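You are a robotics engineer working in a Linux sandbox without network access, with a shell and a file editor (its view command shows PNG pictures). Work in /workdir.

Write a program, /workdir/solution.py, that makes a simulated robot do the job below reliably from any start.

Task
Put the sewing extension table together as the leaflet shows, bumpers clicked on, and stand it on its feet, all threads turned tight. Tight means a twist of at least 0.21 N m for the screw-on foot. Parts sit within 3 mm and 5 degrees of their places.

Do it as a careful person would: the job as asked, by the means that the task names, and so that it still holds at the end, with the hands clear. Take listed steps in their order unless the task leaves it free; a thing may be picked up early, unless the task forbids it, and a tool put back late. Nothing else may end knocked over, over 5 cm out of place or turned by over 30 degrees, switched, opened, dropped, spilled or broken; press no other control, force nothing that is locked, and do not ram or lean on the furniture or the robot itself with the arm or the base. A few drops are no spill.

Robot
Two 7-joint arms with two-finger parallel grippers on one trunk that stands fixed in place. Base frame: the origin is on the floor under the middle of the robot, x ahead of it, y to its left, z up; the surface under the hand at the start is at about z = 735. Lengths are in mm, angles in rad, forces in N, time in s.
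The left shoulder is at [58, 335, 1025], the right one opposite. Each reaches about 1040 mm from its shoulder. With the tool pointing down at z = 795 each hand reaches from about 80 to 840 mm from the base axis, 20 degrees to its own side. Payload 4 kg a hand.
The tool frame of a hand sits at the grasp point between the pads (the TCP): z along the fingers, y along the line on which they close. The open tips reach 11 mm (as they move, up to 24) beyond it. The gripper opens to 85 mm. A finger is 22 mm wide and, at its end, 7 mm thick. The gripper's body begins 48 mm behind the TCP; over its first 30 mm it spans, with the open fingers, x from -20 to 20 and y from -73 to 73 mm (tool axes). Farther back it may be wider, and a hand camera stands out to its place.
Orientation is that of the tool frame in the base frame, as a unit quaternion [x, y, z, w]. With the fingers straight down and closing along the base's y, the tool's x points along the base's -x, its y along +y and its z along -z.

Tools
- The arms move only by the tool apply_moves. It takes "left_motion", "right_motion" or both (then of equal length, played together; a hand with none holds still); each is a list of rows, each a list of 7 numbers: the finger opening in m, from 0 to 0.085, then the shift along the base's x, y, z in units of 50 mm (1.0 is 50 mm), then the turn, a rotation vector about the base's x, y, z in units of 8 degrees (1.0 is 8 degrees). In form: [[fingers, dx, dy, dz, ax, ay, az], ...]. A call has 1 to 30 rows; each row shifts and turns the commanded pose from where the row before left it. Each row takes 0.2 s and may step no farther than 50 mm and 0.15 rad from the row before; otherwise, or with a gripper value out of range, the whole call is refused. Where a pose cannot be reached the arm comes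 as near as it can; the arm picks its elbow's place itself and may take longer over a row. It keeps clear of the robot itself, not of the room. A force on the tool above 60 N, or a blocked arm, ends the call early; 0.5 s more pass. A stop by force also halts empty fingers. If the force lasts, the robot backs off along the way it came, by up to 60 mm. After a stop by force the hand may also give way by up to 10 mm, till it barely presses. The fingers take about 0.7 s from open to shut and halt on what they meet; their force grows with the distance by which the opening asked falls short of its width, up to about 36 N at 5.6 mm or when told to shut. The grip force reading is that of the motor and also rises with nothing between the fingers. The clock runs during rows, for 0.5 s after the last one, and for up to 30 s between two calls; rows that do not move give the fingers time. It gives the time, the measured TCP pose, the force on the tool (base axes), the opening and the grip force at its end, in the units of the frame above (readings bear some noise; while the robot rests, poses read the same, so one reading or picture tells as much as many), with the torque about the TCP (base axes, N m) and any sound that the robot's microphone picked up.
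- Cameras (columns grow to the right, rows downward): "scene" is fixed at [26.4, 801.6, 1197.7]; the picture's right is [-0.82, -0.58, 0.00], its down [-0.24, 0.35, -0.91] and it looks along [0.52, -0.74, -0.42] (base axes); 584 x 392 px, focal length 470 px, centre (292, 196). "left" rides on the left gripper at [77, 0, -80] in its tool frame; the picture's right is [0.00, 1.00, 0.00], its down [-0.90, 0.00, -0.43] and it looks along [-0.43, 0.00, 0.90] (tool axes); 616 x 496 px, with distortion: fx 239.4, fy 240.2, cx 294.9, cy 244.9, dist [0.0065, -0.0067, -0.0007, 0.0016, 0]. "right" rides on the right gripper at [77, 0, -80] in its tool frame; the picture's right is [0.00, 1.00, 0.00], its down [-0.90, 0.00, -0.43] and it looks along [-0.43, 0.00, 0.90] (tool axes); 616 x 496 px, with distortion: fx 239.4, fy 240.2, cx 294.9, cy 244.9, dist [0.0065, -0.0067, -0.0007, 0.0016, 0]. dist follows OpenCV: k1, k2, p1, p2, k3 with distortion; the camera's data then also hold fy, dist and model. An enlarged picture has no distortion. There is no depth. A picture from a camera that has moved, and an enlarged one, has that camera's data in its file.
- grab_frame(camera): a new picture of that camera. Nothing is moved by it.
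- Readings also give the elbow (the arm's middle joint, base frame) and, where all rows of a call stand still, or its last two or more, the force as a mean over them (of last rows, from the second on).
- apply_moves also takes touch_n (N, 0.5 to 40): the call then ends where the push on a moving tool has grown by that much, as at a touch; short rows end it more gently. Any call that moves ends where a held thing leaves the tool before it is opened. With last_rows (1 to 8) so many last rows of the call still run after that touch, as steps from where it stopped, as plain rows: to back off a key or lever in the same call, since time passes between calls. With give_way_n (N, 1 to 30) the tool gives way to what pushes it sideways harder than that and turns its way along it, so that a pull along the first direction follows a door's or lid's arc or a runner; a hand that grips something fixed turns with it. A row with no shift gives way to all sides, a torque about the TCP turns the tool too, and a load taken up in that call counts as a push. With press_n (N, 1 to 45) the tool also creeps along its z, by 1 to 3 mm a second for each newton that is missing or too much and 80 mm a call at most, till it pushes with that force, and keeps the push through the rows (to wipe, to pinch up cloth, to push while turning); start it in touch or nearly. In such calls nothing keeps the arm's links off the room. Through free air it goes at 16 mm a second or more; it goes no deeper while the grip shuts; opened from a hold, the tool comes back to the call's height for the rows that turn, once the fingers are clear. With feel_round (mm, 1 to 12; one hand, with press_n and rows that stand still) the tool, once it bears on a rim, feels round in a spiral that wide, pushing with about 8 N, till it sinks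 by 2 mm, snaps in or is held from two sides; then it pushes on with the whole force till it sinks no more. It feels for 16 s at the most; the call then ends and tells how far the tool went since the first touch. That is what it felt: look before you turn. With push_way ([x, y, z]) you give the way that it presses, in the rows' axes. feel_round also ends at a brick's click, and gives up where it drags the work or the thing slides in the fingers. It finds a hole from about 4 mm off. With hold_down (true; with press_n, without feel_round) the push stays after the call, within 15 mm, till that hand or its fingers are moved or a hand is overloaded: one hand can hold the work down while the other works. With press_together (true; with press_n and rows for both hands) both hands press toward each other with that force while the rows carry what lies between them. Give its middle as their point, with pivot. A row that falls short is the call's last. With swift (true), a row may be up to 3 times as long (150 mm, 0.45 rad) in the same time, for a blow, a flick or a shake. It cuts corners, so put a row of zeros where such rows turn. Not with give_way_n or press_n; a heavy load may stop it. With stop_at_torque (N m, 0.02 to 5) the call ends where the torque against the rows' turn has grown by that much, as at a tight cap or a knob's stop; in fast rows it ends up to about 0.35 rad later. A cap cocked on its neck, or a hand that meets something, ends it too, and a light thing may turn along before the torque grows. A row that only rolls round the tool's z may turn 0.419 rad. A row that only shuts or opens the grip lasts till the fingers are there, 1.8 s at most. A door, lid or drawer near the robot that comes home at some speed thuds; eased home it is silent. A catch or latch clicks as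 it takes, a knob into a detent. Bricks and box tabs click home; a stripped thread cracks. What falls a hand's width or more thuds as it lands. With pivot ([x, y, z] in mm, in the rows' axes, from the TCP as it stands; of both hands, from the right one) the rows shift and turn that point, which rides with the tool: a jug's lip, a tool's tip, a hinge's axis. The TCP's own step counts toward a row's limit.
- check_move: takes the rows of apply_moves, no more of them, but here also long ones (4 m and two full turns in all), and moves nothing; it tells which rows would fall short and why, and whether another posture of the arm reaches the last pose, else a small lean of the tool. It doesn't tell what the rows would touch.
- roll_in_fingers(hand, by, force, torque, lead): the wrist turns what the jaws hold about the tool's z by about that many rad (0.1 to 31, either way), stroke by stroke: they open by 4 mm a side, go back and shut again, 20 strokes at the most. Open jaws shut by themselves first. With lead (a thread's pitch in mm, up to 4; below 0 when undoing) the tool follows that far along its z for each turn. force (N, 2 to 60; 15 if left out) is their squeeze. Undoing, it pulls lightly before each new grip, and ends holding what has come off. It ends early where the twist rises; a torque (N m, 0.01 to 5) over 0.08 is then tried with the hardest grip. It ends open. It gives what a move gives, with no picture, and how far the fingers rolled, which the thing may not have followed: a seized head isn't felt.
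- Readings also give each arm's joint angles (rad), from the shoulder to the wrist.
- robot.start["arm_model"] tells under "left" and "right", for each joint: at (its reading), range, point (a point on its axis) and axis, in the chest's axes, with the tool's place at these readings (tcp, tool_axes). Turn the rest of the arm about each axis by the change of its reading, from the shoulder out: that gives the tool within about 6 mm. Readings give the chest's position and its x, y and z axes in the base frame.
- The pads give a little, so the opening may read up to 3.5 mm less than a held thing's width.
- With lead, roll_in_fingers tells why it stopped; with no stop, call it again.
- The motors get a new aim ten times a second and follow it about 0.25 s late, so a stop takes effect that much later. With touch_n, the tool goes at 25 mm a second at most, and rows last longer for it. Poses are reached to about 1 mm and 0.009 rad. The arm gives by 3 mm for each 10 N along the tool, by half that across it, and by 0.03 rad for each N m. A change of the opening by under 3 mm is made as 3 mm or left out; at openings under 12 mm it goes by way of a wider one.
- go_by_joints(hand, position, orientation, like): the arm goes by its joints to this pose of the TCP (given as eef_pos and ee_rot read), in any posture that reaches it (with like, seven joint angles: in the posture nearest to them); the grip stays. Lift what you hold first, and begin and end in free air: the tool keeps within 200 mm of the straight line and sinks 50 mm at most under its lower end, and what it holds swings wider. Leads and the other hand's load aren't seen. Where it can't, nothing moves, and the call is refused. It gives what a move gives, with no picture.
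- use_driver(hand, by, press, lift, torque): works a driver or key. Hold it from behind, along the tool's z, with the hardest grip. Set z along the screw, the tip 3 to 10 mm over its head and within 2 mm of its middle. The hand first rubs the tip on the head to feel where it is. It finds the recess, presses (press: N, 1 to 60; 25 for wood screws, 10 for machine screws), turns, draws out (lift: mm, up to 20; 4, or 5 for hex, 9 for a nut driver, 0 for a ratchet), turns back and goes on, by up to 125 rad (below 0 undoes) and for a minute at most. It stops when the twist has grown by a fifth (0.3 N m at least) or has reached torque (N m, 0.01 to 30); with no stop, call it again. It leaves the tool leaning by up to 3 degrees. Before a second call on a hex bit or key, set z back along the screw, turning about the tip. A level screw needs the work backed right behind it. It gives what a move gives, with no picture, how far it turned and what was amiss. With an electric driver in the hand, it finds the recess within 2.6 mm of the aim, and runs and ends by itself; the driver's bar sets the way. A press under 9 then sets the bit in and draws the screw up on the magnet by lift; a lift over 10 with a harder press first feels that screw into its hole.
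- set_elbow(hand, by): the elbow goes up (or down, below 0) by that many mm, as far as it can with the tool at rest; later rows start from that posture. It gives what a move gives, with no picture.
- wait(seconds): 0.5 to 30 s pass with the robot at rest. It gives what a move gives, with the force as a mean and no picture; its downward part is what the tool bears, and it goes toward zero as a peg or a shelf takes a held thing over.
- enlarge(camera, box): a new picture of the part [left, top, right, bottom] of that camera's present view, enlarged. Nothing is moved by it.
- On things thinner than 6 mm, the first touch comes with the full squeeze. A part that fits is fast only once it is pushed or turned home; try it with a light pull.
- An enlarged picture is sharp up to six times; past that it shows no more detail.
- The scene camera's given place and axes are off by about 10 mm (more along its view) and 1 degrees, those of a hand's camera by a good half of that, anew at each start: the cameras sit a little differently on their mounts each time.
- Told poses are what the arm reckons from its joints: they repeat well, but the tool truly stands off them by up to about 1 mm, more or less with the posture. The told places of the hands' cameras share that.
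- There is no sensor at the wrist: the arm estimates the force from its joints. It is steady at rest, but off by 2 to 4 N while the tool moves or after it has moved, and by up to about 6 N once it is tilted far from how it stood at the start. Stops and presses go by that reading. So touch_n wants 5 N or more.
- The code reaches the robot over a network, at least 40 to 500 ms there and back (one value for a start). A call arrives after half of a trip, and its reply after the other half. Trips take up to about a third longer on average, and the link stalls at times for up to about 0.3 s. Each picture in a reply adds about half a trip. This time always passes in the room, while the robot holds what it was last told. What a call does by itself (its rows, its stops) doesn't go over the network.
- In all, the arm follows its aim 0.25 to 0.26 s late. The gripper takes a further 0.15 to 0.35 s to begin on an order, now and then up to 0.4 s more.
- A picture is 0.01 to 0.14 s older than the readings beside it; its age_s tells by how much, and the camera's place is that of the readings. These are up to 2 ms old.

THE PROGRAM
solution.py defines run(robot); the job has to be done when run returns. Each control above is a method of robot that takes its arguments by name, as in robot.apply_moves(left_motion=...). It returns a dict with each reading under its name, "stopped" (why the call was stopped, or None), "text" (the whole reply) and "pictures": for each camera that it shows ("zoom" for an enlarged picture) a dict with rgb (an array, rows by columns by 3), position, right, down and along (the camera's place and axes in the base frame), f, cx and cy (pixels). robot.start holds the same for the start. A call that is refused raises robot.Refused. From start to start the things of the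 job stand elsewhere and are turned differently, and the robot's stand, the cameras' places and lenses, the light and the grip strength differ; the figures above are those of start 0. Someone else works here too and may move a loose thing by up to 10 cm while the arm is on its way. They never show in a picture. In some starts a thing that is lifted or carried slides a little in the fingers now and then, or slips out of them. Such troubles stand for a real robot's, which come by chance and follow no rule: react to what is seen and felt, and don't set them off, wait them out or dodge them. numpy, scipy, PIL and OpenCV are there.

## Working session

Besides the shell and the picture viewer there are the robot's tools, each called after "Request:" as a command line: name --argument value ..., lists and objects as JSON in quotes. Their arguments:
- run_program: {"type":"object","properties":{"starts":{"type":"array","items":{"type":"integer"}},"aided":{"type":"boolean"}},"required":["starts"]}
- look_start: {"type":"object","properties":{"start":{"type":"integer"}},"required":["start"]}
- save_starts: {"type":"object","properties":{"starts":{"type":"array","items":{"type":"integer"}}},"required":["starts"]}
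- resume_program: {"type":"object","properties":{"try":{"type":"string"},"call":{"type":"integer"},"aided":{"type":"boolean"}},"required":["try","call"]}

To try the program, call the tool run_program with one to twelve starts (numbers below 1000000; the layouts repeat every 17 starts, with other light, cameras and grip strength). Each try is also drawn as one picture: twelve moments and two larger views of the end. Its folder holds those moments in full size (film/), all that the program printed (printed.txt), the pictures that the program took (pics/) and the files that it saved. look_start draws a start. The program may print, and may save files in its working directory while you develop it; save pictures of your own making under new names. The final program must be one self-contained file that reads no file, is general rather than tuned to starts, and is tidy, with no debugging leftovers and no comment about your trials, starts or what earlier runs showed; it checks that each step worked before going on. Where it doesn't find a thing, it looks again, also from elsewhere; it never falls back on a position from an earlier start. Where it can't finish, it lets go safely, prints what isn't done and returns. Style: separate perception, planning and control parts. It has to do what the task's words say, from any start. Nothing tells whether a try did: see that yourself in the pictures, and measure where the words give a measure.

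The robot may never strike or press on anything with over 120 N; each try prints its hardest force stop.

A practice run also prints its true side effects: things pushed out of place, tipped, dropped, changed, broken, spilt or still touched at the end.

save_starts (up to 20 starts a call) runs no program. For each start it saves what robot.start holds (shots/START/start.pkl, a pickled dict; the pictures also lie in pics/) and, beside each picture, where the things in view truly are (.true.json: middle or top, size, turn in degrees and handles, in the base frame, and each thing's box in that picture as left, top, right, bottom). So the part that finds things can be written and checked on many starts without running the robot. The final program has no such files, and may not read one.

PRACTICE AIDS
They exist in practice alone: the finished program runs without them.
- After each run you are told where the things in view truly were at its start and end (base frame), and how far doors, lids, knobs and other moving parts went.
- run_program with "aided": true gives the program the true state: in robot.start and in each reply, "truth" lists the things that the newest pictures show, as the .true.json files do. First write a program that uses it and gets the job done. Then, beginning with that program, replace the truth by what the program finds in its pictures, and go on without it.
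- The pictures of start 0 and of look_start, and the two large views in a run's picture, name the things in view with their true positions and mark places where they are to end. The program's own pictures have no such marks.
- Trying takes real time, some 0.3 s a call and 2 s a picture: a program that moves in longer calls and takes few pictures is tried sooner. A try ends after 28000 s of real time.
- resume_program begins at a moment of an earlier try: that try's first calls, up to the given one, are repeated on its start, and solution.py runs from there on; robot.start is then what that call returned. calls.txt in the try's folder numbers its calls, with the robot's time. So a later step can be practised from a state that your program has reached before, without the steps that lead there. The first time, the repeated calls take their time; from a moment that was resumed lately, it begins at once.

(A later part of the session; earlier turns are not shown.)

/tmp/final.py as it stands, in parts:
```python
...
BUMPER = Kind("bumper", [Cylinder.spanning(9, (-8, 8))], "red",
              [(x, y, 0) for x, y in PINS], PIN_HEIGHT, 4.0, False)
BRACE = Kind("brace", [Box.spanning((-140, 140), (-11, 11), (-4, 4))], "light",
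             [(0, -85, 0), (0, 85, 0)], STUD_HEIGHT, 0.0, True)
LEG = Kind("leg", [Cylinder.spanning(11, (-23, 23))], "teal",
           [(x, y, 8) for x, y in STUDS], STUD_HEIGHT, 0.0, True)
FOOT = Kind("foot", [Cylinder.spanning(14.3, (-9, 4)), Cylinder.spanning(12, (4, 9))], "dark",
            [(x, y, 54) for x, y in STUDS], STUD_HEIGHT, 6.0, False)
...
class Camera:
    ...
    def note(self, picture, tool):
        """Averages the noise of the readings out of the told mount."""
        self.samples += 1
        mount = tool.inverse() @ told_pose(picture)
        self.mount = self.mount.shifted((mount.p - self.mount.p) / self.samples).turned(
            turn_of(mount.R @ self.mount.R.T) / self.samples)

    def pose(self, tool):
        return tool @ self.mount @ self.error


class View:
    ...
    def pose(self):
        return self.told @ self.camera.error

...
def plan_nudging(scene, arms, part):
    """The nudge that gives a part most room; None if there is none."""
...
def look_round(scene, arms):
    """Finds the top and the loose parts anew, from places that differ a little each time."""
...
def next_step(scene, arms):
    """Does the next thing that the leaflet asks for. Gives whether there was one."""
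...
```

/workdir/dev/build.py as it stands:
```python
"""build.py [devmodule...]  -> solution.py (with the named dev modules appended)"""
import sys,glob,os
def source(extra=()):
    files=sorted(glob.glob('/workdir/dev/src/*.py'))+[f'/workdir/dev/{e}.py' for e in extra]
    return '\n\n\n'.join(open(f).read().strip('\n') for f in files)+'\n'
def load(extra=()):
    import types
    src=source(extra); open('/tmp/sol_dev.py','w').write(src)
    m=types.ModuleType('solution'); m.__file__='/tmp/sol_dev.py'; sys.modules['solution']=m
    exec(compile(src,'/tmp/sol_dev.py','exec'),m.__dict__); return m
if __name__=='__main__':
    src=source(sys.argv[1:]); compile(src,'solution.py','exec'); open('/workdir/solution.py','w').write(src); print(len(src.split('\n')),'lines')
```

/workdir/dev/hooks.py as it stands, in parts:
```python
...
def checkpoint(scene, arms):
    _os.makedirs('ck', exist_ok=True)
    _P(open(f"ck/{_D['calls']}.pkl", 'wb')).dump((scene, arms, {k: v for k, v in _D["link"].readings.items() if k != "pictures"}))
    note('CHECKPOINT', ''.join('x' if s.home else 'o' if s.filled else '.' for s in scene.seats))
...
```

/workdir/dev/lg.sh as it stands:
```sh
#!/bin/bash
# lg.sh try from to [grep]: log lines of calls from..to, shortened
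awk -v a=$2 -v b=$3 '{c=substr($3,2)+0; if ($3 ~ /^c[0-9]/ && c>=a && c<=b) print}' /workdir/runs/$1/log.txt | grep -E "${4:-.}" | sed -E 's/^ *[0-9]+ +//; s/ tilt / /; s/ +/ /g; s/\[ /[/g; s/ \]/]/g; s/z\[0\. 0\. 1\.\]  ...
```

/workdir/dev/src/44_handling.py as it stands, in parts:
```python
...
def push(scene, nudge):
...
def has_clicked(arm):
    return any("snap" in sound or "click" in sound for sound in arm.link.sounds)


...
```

```bash
cd /workdir; cat dev/src/32_grips.py dev/src/34_transfers.py
```

```text
# ======================================================================================
# Planning: grips
# ======================================================================================

FLOOR_ROOM = 1.5        # left between the finger tips and what lies under them
SLACKS = (8.0, 4.0)     # left between each open finger and the part
MOST_LEAN = 61 * DEG
GRIP_DEPTH = {BUMPER: 5.0, BRACE: 2.4, LEG: 4.0, FOOT: 6.9}     # of the finger tips below the middle


@dataclass
class Grip:
    tool: Pose          # where the tool takes the part
    part: Pose          # the part in the tool frame
    width: float        # between the pads
    slack: float
    up: np.ndarray      # the direction in the part's frame that points up when it is let go
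    turns_left: int = 0
    cost: float = 0.0

    @property
    def opening(self):
        return self.width + 2 * self.slack


def is_ready(part):
    """Whether a part stands as it will be fitted."""
    return angle_between(part.pose.z, Z) < 4 * DEG


def facings(kind, frame):
    """The ways in which an upright part's x may point within a frame without changing its look."""
    return [frame.x, -frame.x] if kind is BRACE else circle(24)


def upright_grips(part):
    """Sets of grips from which a part can be fitted, best first. Those in a set differ only in their facing."""
    kind = part.kind
    # A brace is held a little off its middle, so that the hand's camera sees the hole at its front.
    for slack, offset in itertools.product(SLACKS, (30, 50, 0, -30) if kind is BRACE else (0,)):
        tool = downward((offset, 0, tip_reach(kind.width) - GRIP_DEPTH[kind]), X)
        yield [Grip(Pose(part.pose.p, axes(Z, facing)) @ tool, tool.inverse(), kind.width, slack, Z)
               for facing in facings(kind, part.pose)]


def grip_frames(part):
    """Ways to come at a part: a pose of the part that looks like its own, the tool's axes in it, and a cost."""
    pose = part.pose
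    if part.kind is BRACE:
        rolls, leans = (0, 8, -8, 15, -15), (0, 15, -15)
        for sign, offset, roll, lean in itertools.product((-1, 1), range(-90, 91, 30), rolls, leans):
            frame = downward(offset * X, sign * X).turned(roll * DEG * X).turned(lean * DEG * Y)
            yield pose, frame, abs(offset) / 15 + abs(roll) / 6 + abs(lean) / 10
        return
    if abs(pose.z[2]) > np.cos(6 * DEG):
        ways = [(Pose(pose.p, axes(pose.z, facing)), Y) for facing in circle(16)]
    else:
        ways = [(Pose(pose.p, axes(pose.z, Z)), across) for across in (Y, -Y, Z, -Z)[:4 if abs(pose.z[2]) < 0.2 else 2]]
    leans = np.array([0, 15, -15, 31, -31, 38, -38, 45, -45, 52, -52]) * DEG
    for (pose, across), lean in itertools.product(ways, leans):
        down = np.cross(across, np.cross(across, Z @ pose.R))
        yield pose, Pose(R=axes(down, np.cross(across, down))).turned(lean * across), 4 * abs(lean) + 5 * lean ** 4


def resting_ups(kind, across):
    """The directions in a part's frame that may point up when it is set down from a grip.

    Each comes with the number of quarter turns that the part then still needs.
    """
    if kind is BRACE:
        return [(np.cross(X, across) * np.sign(across[1]), 0)]
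    lying = [(X, 1), (-X, 1)]
    return lying if abs(across[2]) > 0.5 else [(Z, 0), (-Z, 0 if kind.reversible else 2)] + lying


def extent(kind, way):
    """How far a part reaches from its middle along a direction of its frame."""
    return (kind.skin @ way).max()


def contact_points(kind, frame):
    """For each pad, the points of a part on which it can bear, in a frame with the tool's axes."""
    body = kind.solids[0]
    if kind is BRACE:
        return frame.take(np.array([[(frame.p[0], y, z) for z in spread(-3.5, 3.5, 0.5)] for y in (-11, 11)]))
    if abs(frame.y[2]) > 0.5:
        return frame.take(np.vstack([share * body.half[0] * circle(16) for share in (0.6, 0.85)]))[None]
    return frame.take(body.pose.put(np.clip(spread(-1, 1, 0.05) * body.half[2], -9, 9)[:, None] * Z))[None]


def deepest_grip(kind, frame, floors, width, slack):
    """Slides the tool from a frame at the part to where its pads cover most while its tips clear the floors.

    All is in the part's frame. Gives the tool's pose and the share of a full hold.
    """
    alongs = [0.0] if kind is BRACE else spread(-12, 12, 1.5)
    along, depth = (grid.reshape(-1, 1, 1) for grid in np.meshgrid(alongs, spread(-8, 12, 0.5)))
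    tips = along * X + depth * Z
    corners = np.array([(x, sign * y, 0) for x in (-PAD_HALF_WIDTH, 0, PAD_HALF_WIDTH) for sign in (-1, 1)
                        for y in (width / 2, width / 2 + 7, width / 2 + slack + 7)])
    clear = np.min([floor.distance(frame.put(tips + corners)).min(axis=1) for floor in floors], axis=0) >= FLOOR_ROOM
    contacts = contact_points(kind, frame)
    inside = np.minimum(PAD_HALF_WIDTH - abs(contacts[..., 0] - along), depth - contacts[..., 2])
    hold = np.clip(inside / 2, 0, 1).mean(axis=2).min(axis=1) * clear
    best = np.argmax(hold - 0.004 * abs(along).ravel())
    return Pose(frame.put(tips[best, 0] - tip_reach(width) * Z), frame.R), hold[best]


def free_grips(scene, part):
    """The grips by which a part can be shifted or turned, best first."""
    kind, grips = part.kind, []
    for pose, frame, cost in grip_frames(part):
        width, floors = 2 * extent(kind, frame.y), placed(scene.surfaces(), pose.inverse())
        for (up, turns_left), slack in itertools.product(resting_ups(kind, frame.y), SLACKS):
            last_lean = angle_between(-frame.z, up)
            if last_lean > MOST_LEAN:
                continue
            last_floor = Box.spanning((-300, 300), (-300, 300), (-50, 0)).moved(resting_frame(kind, up, frame.y))
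            tool, hold = deepest_grip(kind, frame, floors + [last_floor], width, slack)
            if hold > 0.25 and gap([last_floor], tool.put(hand_skin(width + 2 * slack))) > 0.5:
                grips.append(Grip(pose @ tool, tool.inverse(), width, slack, up, turns_left,
                                  cost + 12 * (1 - hold) - 0.5 * slack + 5 * last_lean ** 4))
    return sorted(grips, key=lambda grip: (grip.turns_left, grip.cost))


def resting_frame(kind, up, across):
    """The floor's frame in that of a part which rests with a direction up."""
    return Pose(-up * extent(kind, -up), axes(up, across))
# ======================================================================================
# Planning: which hand takes which part where
# ======================================================================================

EASY_RADIUS = 470.0     # the distance from its shoulder at which a hand works best
LONGEST_NUDGE = 50.0
SPARE_GRIPS = 3         # how many ways there have to be to turn a part on from where it is set down


@dataclass
class Transfer:
    """The carrying of one part by one hand."""

    arm: "Arm"
    part: Part
    grip: Grip
    seat: Seat
    direct: bool        # whether the part goes straight on to its seat, or is set down first
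    receiver: "Arm"     # the arm that is to fit it
    first_sight: Pose = None
    failures: int = 0


class Berths:
    """Rates the poses in which an arm could work, coming down on them from above."""

    def __init__(self, scene, arm, but=None, other_joints=None):
        self.scene, self.arm = scene, arm
        self.things, self.surfaces = scene.things(but) + scene.keep_off() + [TRUNK], scene.surfaces()
        self.other_joints = arm.other.chain.reach(park_pose(scene, arm.other)) if other_joints is None else other_joints

    def posture(self, tool):
        """The joint angles above a pose, if the arm can go down to it without nearing the other one."""
        chain = self.arm.chain
        low = chain.reach(tool)
        high = None if low is None else chain.reach(carry_pose(self.scene, tool, hand_skin(30)))
        if high is None or abs(high - low).max() > 0.7:
            return None
        return high if min(arm_gap(self.arm, joints, self.other_joints) for joints in (low, high)) > 15 else None

    def cost(self, tool, opening):
        """How awkward a pose is for a hand with this opening; infinite if it is out of the question."""
        joints = self.posture(tool)
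        if joints is None:
            return np.inf
        points = tool.put(hand_skin(opening))
        room = min(gap(self.things, points + rise * Z) for rise in (0, 15, 35, 70))
        if room < 2.5 or gap(self.surfaces, points) < 0.5:
            return np.inf
        return 40 / room + 0.5 * abs(joints - self.arm.joints)[4:].sum() + (strain(self.arm, tool.p) / 150) ** 2

    def best(self, tools, opening, extra=lambda tool: 0.0):
        """The least awkward of some poses; None if none will do."""
        costs = [self.cost(tool, opening) for tool in tools]
        costs = [cost + extra(tool) if cost < np.inf else cost for cost, tool in zip(costs, tools)]
        return tools[int(np.argmin(costs))] if min(costs, default=np.inf) < np.inf else None


def strain(arm, point):
    """How far a point lies from where an arm works best."""
    return abs(length(level(point - arm.chain.shoulder)) - EASY_RADIUS)


def awkwardness(scene, arm, part, seat):
    return strain(arm, part.pose.p) ** 4 + strain(arm, scene.top.put(seat.pose.p)) ** 4


def seated_tool(scene, seat, facing, part_in_tool):
    """The tool's pose when a held part is in its seat with its x toward `facing`."""
    return Pose(scene.top.put(seat.pose.p), axes(Z, facing)) @ part_in_tool.inverse()


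def plan_mounting(scene, transfer):
    """The tool's pose in which a part is best put on its seat; None if there is none."""
    seat, grip, berths = transfer.seat, transfer.grip, Berths(scene, transfer.arm, but=transfer.part)
    tools = [seated_tool(scene, seat, facing, grip.part) for facing in facings(seat.kind, scene.top)]
    if seat.kind is FOOT:
        tools = [tool for tool in tools if berths.posture(tool) is not None]
        rolls = {tool: free_roll(berths, tool, transfer.arm.chain.reach(tool), grip.opening) for tool in tools}
        return berths.best([tool for tool in tools if rolls[tool] > 2], grip.opening, lambda tool: -10 * rolls[tool])
    return berths.best(tools, grip.opening, lambda tool: -tool.x @ unit(level(scene.top.p - tool.p)))


def free_spots(scene, transfer):
    """Points on level floors with room round them, best for both arms of a transfer first."""
    grid = scene.board.put([(x, y, 0) for x in spread(-125, 125, 25) for y in spread(-350, 350, 25)])
    things = scene.things(but=transfer.part) + scene.keep_off()
    room = np.min([solid.distance(grid + 10 * Z) for solid in things], axis=0)
    costs = [max(strain(transfer.receiver, point) - 90, 0) + max(strain(transfer.arm, point) - 160, 0)
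             + 0.03 * length(point - transfer.part.pose.p) + max(60 - length(point - transfer.part.pose.p), 0)
             - min(space, 120) for point, space in zip(grid, room)]
    for point in grid[np.argsort(costs)]:
        floors = [scene.floor_at(point + shift) for shift in (22 if transfer.part.kind is BRACE else 36) * circle(8)]
        if np.ptp(floors) < 0.5:
            yield level(point) + floors[0] * Z


def onward_tools(scene, part, turns_left):
    """The tool's poses, in a resting part's frame, for the grips that bring it a step nearer to upright."""
    grips = [grip for grip in free_grips(scene, part) if grip.turns_left < turns_left and grip.slack == SLACKS[0]]
    return [(part.pose.inverse() @ grip.tool, grip.opening) for grip in grips]


def plan_setting_down(scene, transfer):
    """The tool's pose in which a part is best set down, so that it can be taken on; None if there is none."""
    kind, grip, onward = transfer.part.kind, transfer.grip, None
    giving, receiving, spare = (Berths(scene, arm, but=transfer.part)
                                for arm in (transfer.arm, transfer.receiver, transfer.receiver.other))
    resting = resting_frame(kind, grip.up, grip.part.R[1]).inverse()

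    def can_be_taken(pose):
        if grip.turns_left == 0:
            return any(receiving.posture(downward(pose.p + 20 * Z, way)) is not None for way in (pose.x, -pose.x))
        ways = (True for tool, opening in onward for berths in (receiving, spare)
                if berths.cost(pose @ tool, opening) < np.inf)
        return sum(itertools.islice(ways, SPARE_GRIPS)) == SPARE_GRIPS

    for spot in itertools.islice(free_spots(scene, transfer), 60):
        options = []
        for facing in circle(12) @ scene.board.R.T:
            pose = Pose(spot, axes(Z, facing)) @ resting
            points = pose.put(kind.skin)
            if gap(giving.things, points) > 6 and gap(giving.surfaces, points) > -0.3:
                options.append((giving.cost(pose @ grip.part.inverse(), grip.opening), pose))
        for cost, pose in sorted(options, key=lambda option: option[0]):
            if grip.turns_left and onward is None:
                onward = onward_tools(scene, Part(kind, pose), grip.turns_left)
            if cost < np.inf and can_be_taken(pose):
                return pose @ grip.part.inverse()
    return None


def plan_fitting(scene, arm, part, seat):
    """A transfer that takes a part straight to a seat; None if the arm cannot do that."""
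    berths = Berths(scene, arm, but=part)
    for grips in upright_grips(part):
        costs = [berths.cost(grip.tool, grip.opening) for grip in grips]
        transfer = Transfer(arm, part, grips[int(np.argmin(costs))], seat, True, arm)
        if min(costs) < np.inf and plan_mounting(scene, transfer) is not None:
            return transfer
    return None


def receiver_for(scene, arms, part, seat):
    """The arm that is best able to put a part on a seat; None if neither is."""
    for arm in sorted(arms, key=lambda arm: strain(arm, scene.top.put(seat.pose.p))):
        if any(plan_mounting(scene, Transfer(arm, part, grips[0], seat, True, arm)) for grips in upright_grips(part)):
            return arm
    return None


def plan_shifting(scene, arms, part, seat):
    """A transfer that turns a part toward upright, or takes it to a better place; None if there is none."""
    receiver = receiver_for(scene, (arms[0], arms[0].other), part, seat)
    if receiver is None:
        return None
    berths = [Berths(scene, arm, but=part) for arm in arms]
    for _, grips in itertools.groupby(free_grips(scene, part), key=lambda grip: grip.turns_left):
        options = [(grip.cost + each.cost(grip.tool, grip.opening),
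                    Transfer(each.arm, part, grip, seat, False, receiver)) for grip in grips for each in berths]
        for cost, transfer in sorted(options, key=lambda option: option[0])[:6]:
            if cost < np.inf and plan_setting_down(scene, transfer) is not None:
                return transfer
    return None


def plan_for(scene, arms, part, seats):
    """The best transfer of one part by one of the arms, the first of the seats being preferred."""
    if is_ready(part):
        for seat in seats:
            for arm in sorted(arms, key=lambda arm: awkwardness(scene, arm, part, seat)):
                transfer = plan_fitting(scene, arm, part, seat)
                if transfer:
                    return transfer
    return plan_shifting(scene, arms, part, seats[0])


def plan_next(scene, arms, kind):
    """The next transfer toward filling the seats of a kind; None if there is none."""
    parts, seats = [part for part in scene.loose if part.kind is kind], scene.open_seats(kind)
    costs = np.array([[min(awkwardness(scene, arm, part, seat) for arm in arms) for seat in seats]
                      for part in parts]).reshape(len(parts), len(seats))
    pairs = [(parts[i], seats[j]) for i, j in zip(*optimize.linear_sum_assignment(costs))]
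    for part, seat in sorted(pairs, key=lambda pair: -pair[0].pose.p[1]):
        transfer = plan_for(scene, arms, part, [seat] + [other for other in seats if other is not seat])
        if transfer:
            return transfer
    return None


@dataclass
class Nudge:
    """A push with the shut fingers that takes a hemmed-in part into the open."""

    arm: "Arm"
    start: Pose
    shift: np.ndarray


def free_run(scene, part, way):
    """How far a part can be pushed along a level direction without meeting anything or leaving the board."""
    points, things = part.pose.put(part.kind.skin), scene.things(but=part) + scene.keep_off()
    room = min(gap(things, points), 2) - 0.5
    bounds = np.maximum(abs(scene.board.take(part.pose.p)[:2]) + 3, BOARD_HALF - 25)
    for run in np.arange(0, LONGEST_NUDGE, 5):
        shift = (run + 5) * way
        if (gap(things, points + shift) < room or gap(scene.surfaces(), points + shift) < -2
                or np.any(abs(scene.board.take(part.pose.p + shift)[:2]) > bounds)):
            return run
    return LONGEST_NUDGE


def pushing_tools(scene, part, way, run):
    """Poses of the shut fingers just behind a part, from which they can push it along a level direction."""
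    leans = np.vstack([0 * X, 18 * DEG * circle(4), 34 * DEG * circle(4)])
    for facing, lean in itertools.product(circle(4) @ axes(Z, way).T, leans):
        frame = axes(-Z, facing) @ turn(lean)
        tips = part.pose.p - way * (extent(part.kind, -way @ part.pose.R) + 11 + 4 * abs(facing @ way))
        floor = max(scene.floor_at(tips + shift + step * way) for shift in 13 * circle(4) for step in (0, run))
        tool = Pose(tips - tip_reach(0) * frame[:, 2], frame)
        tool = tool.shifted(Z * (floor + 2.5 - tool.put(hand_skin(0))[:, 2].min()))
        if floor < part.pose.p[2] - 2 and gap(part.solids(), tool.put(hand_skin(0))) > 1:
            yield tool


def plan_nudging(scene, arms, part):
    """The nudge that gives a part most room; None if there is none."""
    options, berths = [], [Berths(scene, arm, but=part) for arm in arms]
    things, points = berths[0].things, part.pose.put(part.kind.skin)
    for way in circle(4) @ axes(Z, part.pose.x).T if part.kind is BRACE else circle(24):
        longest = free_run(scene, part, way)
        for tool in pushing_tools(scene, part, way, longest) if longest > 10 else ():
            hand = tool.put(hand_skin(0))
            runs = list(itertools.takewhile(lambda run: gap(things, hand + run * way) > 3, spread(0, longest, 10)))
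            if len(runs) > 2:
                gain = gap(things, points + runs[-1] * way, 50) + 0.1 * runs[-1] - 10 * angle_between(tool.z, -Z)
                options.append((gain, tool, runs[-1] * way))
    for _, tool, shift in sorted(options, key=lambda option: -option[0]):
        for each in berths:
            if each.cost(tool, 0) + each.cost(tool.shifted(shift), 0) < np.inf:
                return Nudge(each.arm, tool, shift)
    return None
```

```bash
cd /workdir; ls runs/023_start54/ck | sort -n | head -4; W=150 dev/lg.sh 023_start54 60 100 | grep -v " top <"; cat > dev/do_fallbacks.py <<'E'
_click_on = click_on
def click_on(scene, arm, seat):
    globals()['click_on'] = _click_on
    note('skipped click', has_clicked(arm))
next_step(scene, arms)
checkpoint(scene, arms)
note('--- press again')
next_step(scene, arms)
checkpoint(scene, arms)
for kind in (FOOT, BRACE, LEG, BUMPER):
    for part in [p for p in scene.loose if p.kind is kind]:
        n = plan_nudging(scene, arms, part)
        if n is not None:
            note('--- nudge', kind.name, part.pose.p, n.arm.side, n.start, n.shift)
            push(scene, n)
            break
look_round(scene, arms)
E
python3 dev/build.py hooks
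```

```text
66.pkl
80.pkl
100.pkl
116.pkl
170.7 c66 v28 calibrate <[435.86 92.61 749.38] [0.13 0.08] m0.99 c22.3 n2208 d0.14> [-5.79 -2.68 3.83] [-0.47 -0.13 -0.11]
170.7 c66 v28 board <[435.54 93.68 744.23] [0. 0.] m0.71 c2.8 n837 d0.20>
170.7 c66 v28 find_leaflet P[805.87 90.37 784.34] z[0.44 0.08 0.89] yaw 10.16 [103. 232. 203.5]
170.7 c66 v28 list_loose_parts bumper[279. 98. 752.] bumper[251. -91. 743.] leg[588. 447. 769.] leg[590. 260. 769.] leg[275. -57. 769.] leg[437. -338.
170.7 c66 v28 CHECKPOINT ............
170.7 c66 v28 plan_next right bumper P[279.14 98.35 752.26] yaw 0.00 direct [38. -28. 8.] tool P[279.14 98.35 771.26] z[0. 0. -1.] yaw 165.00 slack 8.
196.7 c74 v31 ends [0.91 1. 0.01 0.9 1. 0. 0.94 1. 0.03]
196.7 c74 v31 closed_end [-0.04 0.01 1.]
196.7 c74 v31 examine P[279.42 97.39 751.43] z[-0.02 0. 1.] yaw 0.00 moved [0.28 -0.96 -0.83]
206.3 c78 v32 taken [-0.31 0.29 -0.02] 17.60
206.3 c79 v33 in hand <[-1.38 0.03 21.52] [-0. -2.2] m0.96 c5.0 n27 d1.75>
208.6 c80 v33 CHECKPOINT ............
217.8 c84 v35 line up 0.85 [-0.81 -0.08 -0.38]
219.4 c86 v36 line up 0.56 [-0.17 0.52 -0.58]
219.4 c87 v37 in hand <[-1.65 0.08 21.84] [-0. -3.65] m1.00 c6.6 n28 d1.84>
219.4 c87 v37 slide 0.30
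223.1 c88 v37 stop row 8 (right hand) touch
223.1 c88 v37 probe [0. 0. 0.] 1.01 [-0.32 0.15 -1.01]
227.3 c91 v37 probe [0. 0. 0.] 5.91 [0.08 -0.55 -5.91]
229.3 c92 v37 slip on [0.08 -0.15 1.29] [-1.4 -1.6 7.1]
236.2 c96 v37 stop row 7 (right hand) touch
239.2 c97 v37 text heard: snap
239.2 c97 v37 press 25 [0.1 -0.1 0.67] [-5.9 -6.3 25.6]
240.9 c100 v39 seat bumper <[408.91 53.61 754.99] [-0.03 -0.01] m1.00 c7.2 n46 d0.92> [0.12 -0.01 -1.97]
240.9 c100 v39 CHECKPOINT x...........
240.9 c100 v39 plan_next left bumper P[251.17 -90.82 742.18] yaw 0.00 shift [38. 28. 8.] tool P[248.4 -91.97 760.18] z[0. 0. -1.] yaw -157.50 slack 8.
2842 lines
```

```bash
cd /workdir; echo '{"try":"023_start54","call":80,"do":"/workdir/dev/do_fallbacks.py"}' > dev/resume.json
```

```text
(no output)
```

Request:
resume_program --try "023_start54" --call 80

```text
start 54: the program ran to its end; ended at 472 s after 111 calls; force stops 0; side effects: none; picture: runs/024_start54/film.png
truly, at the start (base frame, mm): extension table top middle [436.0, 92.0, 778.0], turned -89.0 degrees; table brace middle [383.0, 310.0, 748.0], turned -173.0 degrees; table brace middle [583.0, -311.0, 748.0], turned -86.0 degrees; table leg middle [589.0, 446.0, 767.0], turned 101.0 degrees; table leg middle [437.0, -338.0, 758.0], turned -83.0 degrees; table leg middle [591.0, 258.0, 767.0], turned 15.0 degrees; table leg middle [275.0, -58.0, 767.0], turned 156.0 degrees; red bumper middle [280.0, 97.0, 752.0], turned -67.0 degrees; red bumper middle [252.0, -92.0, 743.0], turned 153.0 degrees; screw-on foot middle [396.0, 461.0, 753.0], turned 150.0 degrees; screw-on foot middle [600.0, 86.0, 753.0], turned 73.0 degrees; screw-on foot middle [454.0, 488.0, 753.0], turned 6.0 degrees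; screw-on foot middle [492.0, -300.0, 753.0], turned -141.0 degrees; assembly board middle [436.0, 92.0, 739.0], turned -89.0 degrees; leaflet middle [765.0, 87.0, 868.0], turned -82.0 degrees
truly, at the end (base frame, mm): extension table top middle [436.0, 92.0, 778.0], turned -89.0 degrees; table brace middle [428.0, 316.0, 748.0], turned -173.0 degrees; table brace middle [583.0, -311.0, 748.0], turned -86.0 degrees; table leg middle [437.0, -338.0, 758.0], turned -83.0 degrees; table leg middle [591.0, 258.0, 767.0], turned 15.0 degrees; table leg middle [275.0, -58.0, 767.0], turned 156.0 degrees; red bumper middle [409.0, 53.0, 758.0], turned -143.0 degrees; red bumper middle [252.0, -74.0, 743.0], turned 153.0 degrees; screw-on foot middle [396.0, 461.0, 753.0], turned 150.0 degrees; screw-on foot middle [600.0, 86.0, 753.0], turned 73.0 degrees; screw-on foot middle [492.0, -300.0, 753.0], turned -141.0 degrees
```

```bash
cd /workdir; W=230 dev/lg.sh 024_start54 80 200 | grep -v " top <"
```

```text
217.8 c84 v2 line up 0.40 [0.24 -0.28 0.1]
217.8 c85 v3 in hand <[-1.68 0.06 21.86] [-0. -3.53] m1.00 c6.6 n28 d1.83>
217.8 c85 v3 slide 0.28
221.7 c86 v3 stop row 8 (right hand) touch
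221.7 c86 v3 probe [0. 0. 0.] 1.05 [-0.44 -0.27 -1.05]
226.3 c89 v3 stop row 6 (right hand) touch
226.3 c89 v3 probe [0. 0. 0.] 1.45 [-0.14 -0.47 -1.45]
230.7 c92 v3 stop row 7 (right hand) touch
230.7 c92 v3 probe [0.7 0. 0.] 0.35 [0.86 0.83 -0.35]
235.0 c95 v3 stop row 6 (right hand) touch
235.0 c95 v3 probe [0. 0.7 0.] 0.35 [0.56 1.03 -0.35]
239.4 c98 v3 stop row 6 (right hand) touch
239.4 c98 v3 probe [-0.7 0. 0.] 1.05 [-0.14 0.33 -1.05]
243.9 c101 v3 stop row 7 (right hand) touch
243.9 c101 v3 probe [-0. -0.7 0.] 1.35 [-0.14 -0.47 -1.35]
248.4 c104 v3 stop row 7 (right hand) touch
248.4 c104 v3 probe [1.5 0. 0.] 0.75 [0.96 -0.27 -0.75]
252.9 c107 v3 stop row 7 (right hand) touch
252.9 c107 v3 probe [0.94 1.17 0.] 0.15 [1.26 1.83 -0.15]
257.4 c110 v3 stop row 6 (right hand) touch
257.4 c110 v3 probe [-0.33 1.46 0.] 0.25 [0.16 1.83 -0.25]
261.6 c113 v3 stop row 6 (right hand) touch
261.6 c113 v3 probe [-1.35 0.65 0.] 0.25 [-0.74 1.03 -0.25]
266.0 c116 v3 stop row 6 (right hand) touch
266.0 c116 v3 probe [-1.35 -0.65 0.] 0.35 [-1.54 -0.27 -0.35]
270.5 c119 v3 probe [-0.33 -1.46 0.] 6.45 [-0.04 -1.57 -6.45]
272.3 c120 v3 slip on [0.16 -1.07 1.45] [-0.2 0.7 3.1]
274.2 c121 v3 skipped click False
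275.9 c124 v5 seat bumper <[408.92 53.1 756.7] [-0.03 -0.] m1.00 c7.1 n46 d0.97> [0.11 0.37 -0.33]
275.9 c124 v5 CHECKPOINT o...........
275.9 c124 v5 --- press again
301.1 c134 v6 text heard: snap
301.1 c134 v6 press 25 [-0.2 0. -0.58] [-6.2 4.7 25.5]
302.8 c137 v8 seat bumper <[408.53 54.36 757.24] [0.01 -0.03] m1.00 c7.7 n44 d1.01> [0.25 0.11 -0.8]
302.8 c137 v8 CHECKPOINT x...........
302.8 c137 v8 --- nudge foot [453.66 490.09 754.12] left P[424.36 490.09 771.04] z[0. 0. -1.] yaw 0.00 [50. 0. 0.]
325.0 c142 v8 --- nudge brace [381.88 311.41 749.69] right P[228.15 291.57 771.04] z[0. 0. -1.] yaw 7.35 [49.59 6.4 0.]
357.4 c150 v8 --- nudge leg [587.96 447.15 769.23] left P[596.61 479.44 773.27] z[-0.08 -0.3 -0.95] yaw -105.00 [-12.94 -48.3 0.]
384.4 c157 v8 --- nudge bumper [251.17 -90.82 743.25] left P[251.17 -114.65 762.04] z[0. 0. -1.] yaw 90.00 [0. 20. 0.]
472.2 c191 v20 list_loose_parts leg[577. 405. 768.] leg[590. 259. 767.] leg[274. -58. 767.] leg[437. -338. 758.] brace[427. 317. 748.] brace[583. -309. 747.] foot[498. 491. 753.] foot[492. -299. 753.] foot[395. 463. 754.] foot[600
472.2 c191 v20 seat bumper <[464.53 55.19 757.85] [0. 0.] m0.00 c0.0 n0 d10.00> [0. 0. 0.]
472.2 c191 v20 END
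```

View /workdir/runs/024_start54/film.png

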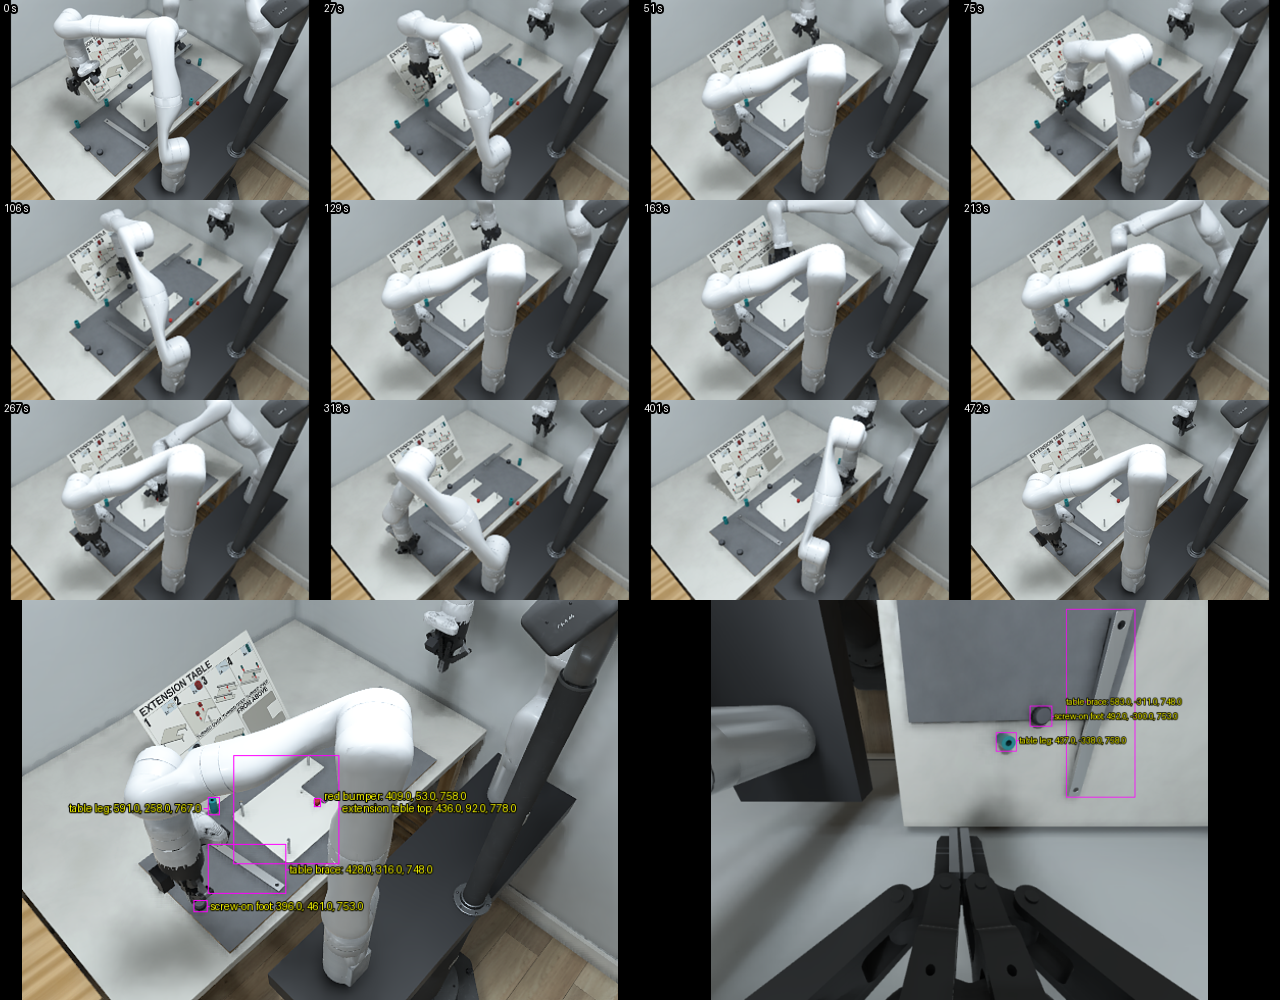

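```bash
cd /workdir; cat dev/src/24_searching.py; cat dev/runs.py; cat dev/ck.py; sed -n 1,60p dev/src/35_lookouts.py; python3 dev/runs.py 024_start54 4 0.6 8 9 10 11 12 13 14 15 16 17 18 19
```

```text
# ======================================================================================
# Perception: searching the bench
# ======================================================================================

class Plan:
    """A level grid over the bench, on to which pictures are laid."""

    def __init__(self, centre, half, step):
        xs, ys = (np.arange(-h, h + step / 2, step) for h in half)
        self.points = centre.put(np.stack(np.meshgrid(xs, ys, [0.0], indexing="ij"), axis=-1)[:, :, 0])
        self.centre, self.step = centre, step

    def blend(self, views, tint, rise, respond):
        """The mean response of the views at a height above the grid, and how many see each point."""
        total, count = 0.0, 0.0
        for view in views:
            pixels = view.project(self.points + rise * Z)
            free = cv2.erode(view.sample("free", pixels), np.ones((5, 5)))[..., None]
            total = total + free * np.atleast_3d(respond(view.sample(tint, pixels)))
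            count = count + free
        return total / (count + 0.5), count[..., 0]


def search_outline(shape, views, height, yaws):
    """The level pose at a height where a shape's outline best matches the pictures."""
    plan, kernel_half = Plan(Pose((480, 50, height)), (440, 720), 4.0), int(length(shape.points).max() / 4) + 2

    def rise(image):
        slopes = np.stack(np.gradient(cv2.GaussianBlur(image, (0, 0), 1.2)), axis=-1)
        return slopes / (length(slopes)[..., None] + 0.02)

    slopes = plan.blend(views, shape.tint, 0, rise)[0].astype(np.float32)
    best = (-np.inf, None)
    for yaw in yaws:
        matrix = turn(yaw * Z)
        cells = tuple(np.round(shape.points @ matrix.T / plan.step).astype(int)[:, :2].T + kernel_half)
        score = 0
        for axis in range(2):
            kernel = np.zeros((2 * kernel_half + 1,) * 2, np.float32)
            kernel[cells] = -(shape.outward @ matrix.T)[:, axis]
            score = score + cv2.filter2D(slopes[..., axis], -1, kernel, borderType=cv2.BORDER_CONSTANT)
        if score.max() > best[0]:
            best = (score.max(), Pose(plan.points[np.unravel_index(score.argmax(), score.shape)], matrix))
    return best[1]


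def find_board(views):
    guess = search_outline(BOARD_SHAPE, views, BENCH_HEIGHT + BOARD_THICKNESS, np.arange(-30, 31, 1.5) * DEG)
    return fit_shape(BOARD_SHAPE, guess, views, (14, 10, 7, 5), ON_A_FLOOR)


def find_top(views, height):
    guess = search_outline(TOP_SHAPE, views, height, np.arange(0, 360, 3) * DEG)
    return fit_shape(TOP_SHAPE, guess, views, (14, 10, 7, 5), ON_A_FLOOR)


def leaflet_pose(board, setback, yaw):
    return board @ Pose((setback, 0, -BOARD_THICKNESS), turn(yaw * Z) @ turn(LEAFLET_LEAN * Y))


def leaflet_room(pose, left=-900, right=900):
    """The room that a leaflet takes up between two ends, with some to spare."""
    return Box.spanning((-6, 200), (left - 15, right + 15), (-100, LEAFLET_HEIGHT + 10)).moved(pose)


def find_leaflet(board, views):
    """The room taken up by the leaning plane on which the views agree about a print; None if there is none."""
    step = 7.0
    ys, span = np.arange(-480, 481, step), int(LEAFLET_WIDTH / step)
    grid = np.stack(np.meshgrid([0.0], ys, np.arange(50, LEAFLET_HEIGHT, step), indexing="ij"), axis=-1)[0]

    def agreement(setback, yaw):
        """For each place along the plane, how well the views agree over a leaflet's width."""
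        points, total, squares, count = leaflet_pose(board, setback, yaw).put(grid), 0.0, 0.0, 0.0
        for view in views:
            pixels = view.project(points)
            free, image = cv2.erode(view.sample("free", pixels), np.ones((3, 3))), view.sample("dark", pixels)
            detail = free * np.tanh(8 * (cv2.GaussianBlur(image, (0, 0), 0.7) - cv2.GaussianBlur(image, (0, 0), 2)))
            total, squares, count = total + detail, squares + detail ** 2, count + free
        columns = ((total ** 2 - squares - 0.04 * count * (count - 1)) / (count ** 2 + 1)).mean(axis=1)
        return ndimage.uniform_filter1d(columns, span, mode="constant")

    views = sorted(views, key=lambda view: -view.sees(leaflet_pose(board, 260, 0).put(grid[20:-20])).sum())[:10]
    best = 270.0, 0.0
    for setbacks, yaws in ((spread(-80, 80, 7), spread(-21, 21, 3)), (spread(-6, 6, 2), spread(-2, 2, 1))):
        guesses = itertools.product(best[0] + setbacks, best[1] + yaws * DEG)
        best = max(guesses, key=lambda guess: agreement(*guess).max())
    printed = agreement(*best)
    if printed.max() < 0.02:
        return None
    middles = ys[printed > 0.98 * printed.max()]
    return leaflet_room(leaflet_pose(board, *best), middles[0] - LEAFLET_WIDTH / 2, middles[-1] + LEAFLET_WIDTH / 2)


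def calibrate(camera, top, views):
    """Finds how a camera sits on its mount, and its colour cast, from views of the top."""
    fit = fit_shape(TOP_SHAPE, top, views, (12, 8, 5, 3, 2, 1, 1), (FREE, FREE, 3, 0.002, 0.002, 1), camera=camera)
    face, colours = fit.pose.put([(x, y, 0) for x in range(-100, 21, 20) for y in range(-60, 61, 20)]), []
    for view in views:
        columns, rows = view.project(face)[view.sees(face)].round().astype(int).T
        colours += [colour / colour.mean() for colour in view.rgb[rows, columns] if 60 < colour.max() < 245]
    if colours:
        camera.white = np.median(colours, axis=0).astype(np.float32)
    return fit


def find_spots(plan, views, tint, radius, longest, rises, most):
    """The points, strongest first, where the views agree on a spot of a tint and size."""
    width, span = (2 * int(size / plan.step) + 1 for size in (radius, longest))
    disc = cv2.getStructuringElement(cv2.MORPH_ELLIPSE, (width, width)).astype(np.float32)

    def stand_out(image):
        excess = np.minimum(*(cv2.morphologyEx(image, cv2.MORPH_TOPHAT, np.ones(line, np.uint8))
                              for line in ((span, 3), (3, span))))
        return cv2.filter2D(np.tanh(excess / (5 * LEAST_CONTRAST[tint])), -1, disc / disc.sum())

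    volume = np.array([plan.blend(views, tint, rise, stand_out)[0][..., 0] for rise in rises])
    strength, layer = volume.max(axis=0), volume.argmax(axis=0)
    strength = cv2.GaussianBlur(strength, (0, 0), 0.25 * radius / plan.step)
    peaks = (strength > 0.1) & (strength == ndimage.maximum_filter(strength, width + 2))
    points = plan.points[peaks] + np.array(rises)[layer[peaks], None] * Z
    return points[np.argsort(-strength[peaks])[:most]]


def resting_poses(scene, kind, point):
    """The ways in which a round part may rest near a point, each with its freedom."""
    ups = (Z,) if len(kind.solids) == 1 else (Z, -Z)
    floors = {round(scene.floor_at(point + shift), 1) for shift in 12 * circle(8)}
    for floor in floors:
        for up in ups:
            yield Pose(point, axes(up, X)).at_height(floor + kind.height / 2), (FREE, FREE, 0.5, 0.02, 0.02, FIXED)
        for way in circle(8)[:4 * len(ups)]:
            yield Pose(point, axes(way, Z)).at_height(floor + kind.width / 2), (0.5, FREE, FREE, 1, 0.006, FIXED)
    if len(floors) > 1:
        downhill = unit(-sum(way * scene.floor_at(point + 15 * way) for way in circle(16)))
        for up in ups:
            tipped = Pose(point, axes(up, downhill)).turned(30 * DEG * np.cross(Z, downhill))
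            yield tipped.at_height(np.mean(list(floors)) + 0.6 * kind.height), (FREE, FREE, 3, 0.1, 0.15, FIXED)


def merit(fit):
    return fit.match * fit.contrast ** 0.25 if fit.count > 15 else 0.0


def recognise(scene, kind, point, views, reaches):
    """The best fit of a round part near a point."""
    views = sorted((view for view in views if view.sees(point[None])[0]), key=lambda view: view.grain(point))[:5]
    return max((fit_shape(SHAPES[kind], guess, views, reaches, freedom)
                for guess, freedom in resting_poses(scene, kind, point)), key=merit)


def find_round_parts(scene, plan, views, kind, wanted):
    rises = np.array([-BOARD_THICKNESS, 0]) + min(kind.width, kind.height) / 2
    spots = find_spots(plan, views, kind.tint, kind.width / 2, max(kind.width, kind.height), rises, 30)
    spots = [spot for spot in spots if gap(scene.things(), spot[None]) > 4]
    return [recognise(scene, kind, spot, views, (14, 9, 5, 3, 2)) for spot in spots[:2 * wanted + 4]]


def find_braces(plan, views):
    """Fits a brace to each pair of dark spots that lie as far apart as its holes."""
    spots, fits = find_spots(plan, views, "dark", BRACE_HOLE_RADIUS, 10, (-1, 3, 8, 13), 100), []
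    for a, b in itertools.combinations(spots, 2):
        if abs(length(b - a) - np.ptp(BRACE_HOLES)) < 4:
            guess = Pose((a + b) / 2, axes(np.cross(b - a, np.cross(Z, b - a)), b - a)).shifted(-BRACE.height / 2 * Z)
            near = [view for view in views if view.sees(guess.p[None])[0]]
            if fit_shape(SHAPES[BRACE], guess, near, (3,), (3, 3, 2, 0.01, 0.02, 0.02)).match > 0.25:
                fits.append(fit_shape(SHAPES[BRACE], guess, views, (4, 3, 2, 2), (5, 5, 5, 0.3, 0.1, 0.1)))
    return fits
"""loading views and checkpoints of a try"""
import sys,os; sys.path.insert(0,'/workdir/dev')
from data import *
def rview(t,n,cams=None):
    o=pickle.load(open(f'/workdir/runs/{t}/views/{n}.pkl','rb'))
    if cams is not None and o['side'] in cams: c=cams[o['side']]
    else:
        c=Camera.__new__(Camera); c.mount=Pose(*o['cam'][0]); c.error=Pose(*o['cam'][1]); c.white=o['cam'][2]
        if cams is not None: cams[o['side']]=c
    v=mkview(o,c); v.side=o['side']; v.by=o['by']; v.load=o['load']; return v
def nviews(t): return len(glob.glob(f'/workdir/runs/{t}/views/*.pkl'))
class _L: readings=None
class U(pickle.Unpickler):
    def persistent_load(s,i):
        if i=='L': return _L
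        return getattr(S,i[1:]) if i[0]=='C' else {k.name:k for k in KINDS}[i[1:]]
def cks(t): return sorted(int(os.path.basename(f)[:-4]) for f in glob.glob(f'/workdir/runs/{t}/ck/*.pkl'))
def ck(t,call):
    n=max(c for c in cks(t) if c<=call); r=U(open(f'/workdir/runs/{t}/ck/{n}.pkl','rb')).load()
    if len(r)>2: _L.readings=r[2]
    return r[:2]
def show(t,ns,out,cols=3,scale=1.0):
    vs=[rview(t,n) for n in ns]; montage([bgr(v) for v in vs],cols,f'/workdir/view/{out}.png',[f'{n} {v.side} {v.by}' for n,v in zip(ns,vs)],scale)
if __name__=='__main__':
    show(sys.argv[1],[int(x) for x in sys.argv[4:]],'v',int(sys.argv[2]),float(sys.argv[3]))
import sys,os,types; sys.path.insert(0,'/workdir/dev'); import build
os.chdir('/tmp')
m=build.load(['hooks']); globals().update({k:v for k,v in vars(m).items() if not k.startswith('__') and k!='print'})
import builtins
def _note(*a): builtins.print(' '.join(map(m._fmt,a)))
def load(tr,call,quiet=True):
    m.note=(lambda *a:None) if quiet else _note
    link=m.Link.__new__(m.Link); link.sounds=[]; m._D['link']=link
    scene,arms,link.readings=m._U(open(f'/workdir/runs/{tr}/ck/{call}.pkl','rb')).load()
    return scene,arms
# ======================================================================================
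# Planning: where to look from
# ======================================================================================

def survey_poses(arm, middle):
    """Poses from which a hand's camera covers its own half of the work area."""
    side = np.sign(arm.chain.shoulder[1])
    places = [(-75, 405, 12), (75, 405, 12), (75, 205, 0), (-75, 205, 0), (-75, 5, 0), (75, 5, 0)]
    return [downward(middle + (x, side * y, 0), -side * Y).turned(side * lean * DEG * X) for x, y, lean in places]


def calibration_poses(scene, arm):
    """Poses that show the top from many sides, in the order of the wrist's roll."""
    router, options = Router(scene, arm), []
    for facing, lean in itertools.product(circle(12), (0 * X, X, -X, Y, -Y)):
        frame = axes(-Z, facing) @ turn(20 * DEG * lean)
        pose = Pose(scene.top.p - frame @ (265 * unit(Z - 0.12 * X) + arm.camera.mount.p), frame)
        joints = arm.chain.reach(pose)
        if joints is not None and router.room(joints) > 20:
            options.append((pose, joints))
    chosen = options[len(options) // 2:][:1]
    while len(chosen) < min(8, len(options)):
        chosen.append(max(options, key=lambda new: min(
            length(new[0].x - old.x) + 2.5 * length(new[0].z - old.z) for old, _ in chosen)))
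    return [pose for pose, _ in sorted(chosen, key=lambda option: option[1][6])]


def plan_lookouts(scene, arm, transfer):
    """Three poses in a row that show a loose part from close by; None if there are none."""
    part, berths, options = transfer.part, Berths(scene, arm), []
    above = level(part.pose.p) + (scene.clear_height() + tip_reach(30)) * Z
    inward = unit(level(arm.chain.shoulder - above)) * np.sign(length(level(arm.chain.shoulder - above)) - EASY_RADIUS)
    grip_facing = unit(np.cross(Z, transfer.grip.tool.y))
    for angle, pull in itertools.product(np.arange(12) * 30 * DEG, (0, 30, 60, 90)):
        middle = downward(above + pull * inward, turn(angle * Z) @ grip_facing)
        seen = middle.take(part.pose.p)
        if -10 < seen[0] < 100:
            options.append((min(angle, 2 * np.pi - angle) + pull / 40, middle))
    for width, (_, middle) in itertools.product((60, 25), sorted(options, key=lambda option: option[0])):
        poses = [middle.shifted(shift * middle.y) for shift in (width, -width, 0)]
        postures = [berths.posture(pose) for pose in poses]
        if (all(berths.cost(pose, transfer.grip.opening) < np.inf for pose in poses)
                and np.ptp(postures, axis=0).max() < 1):
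            return poses
    return None
```

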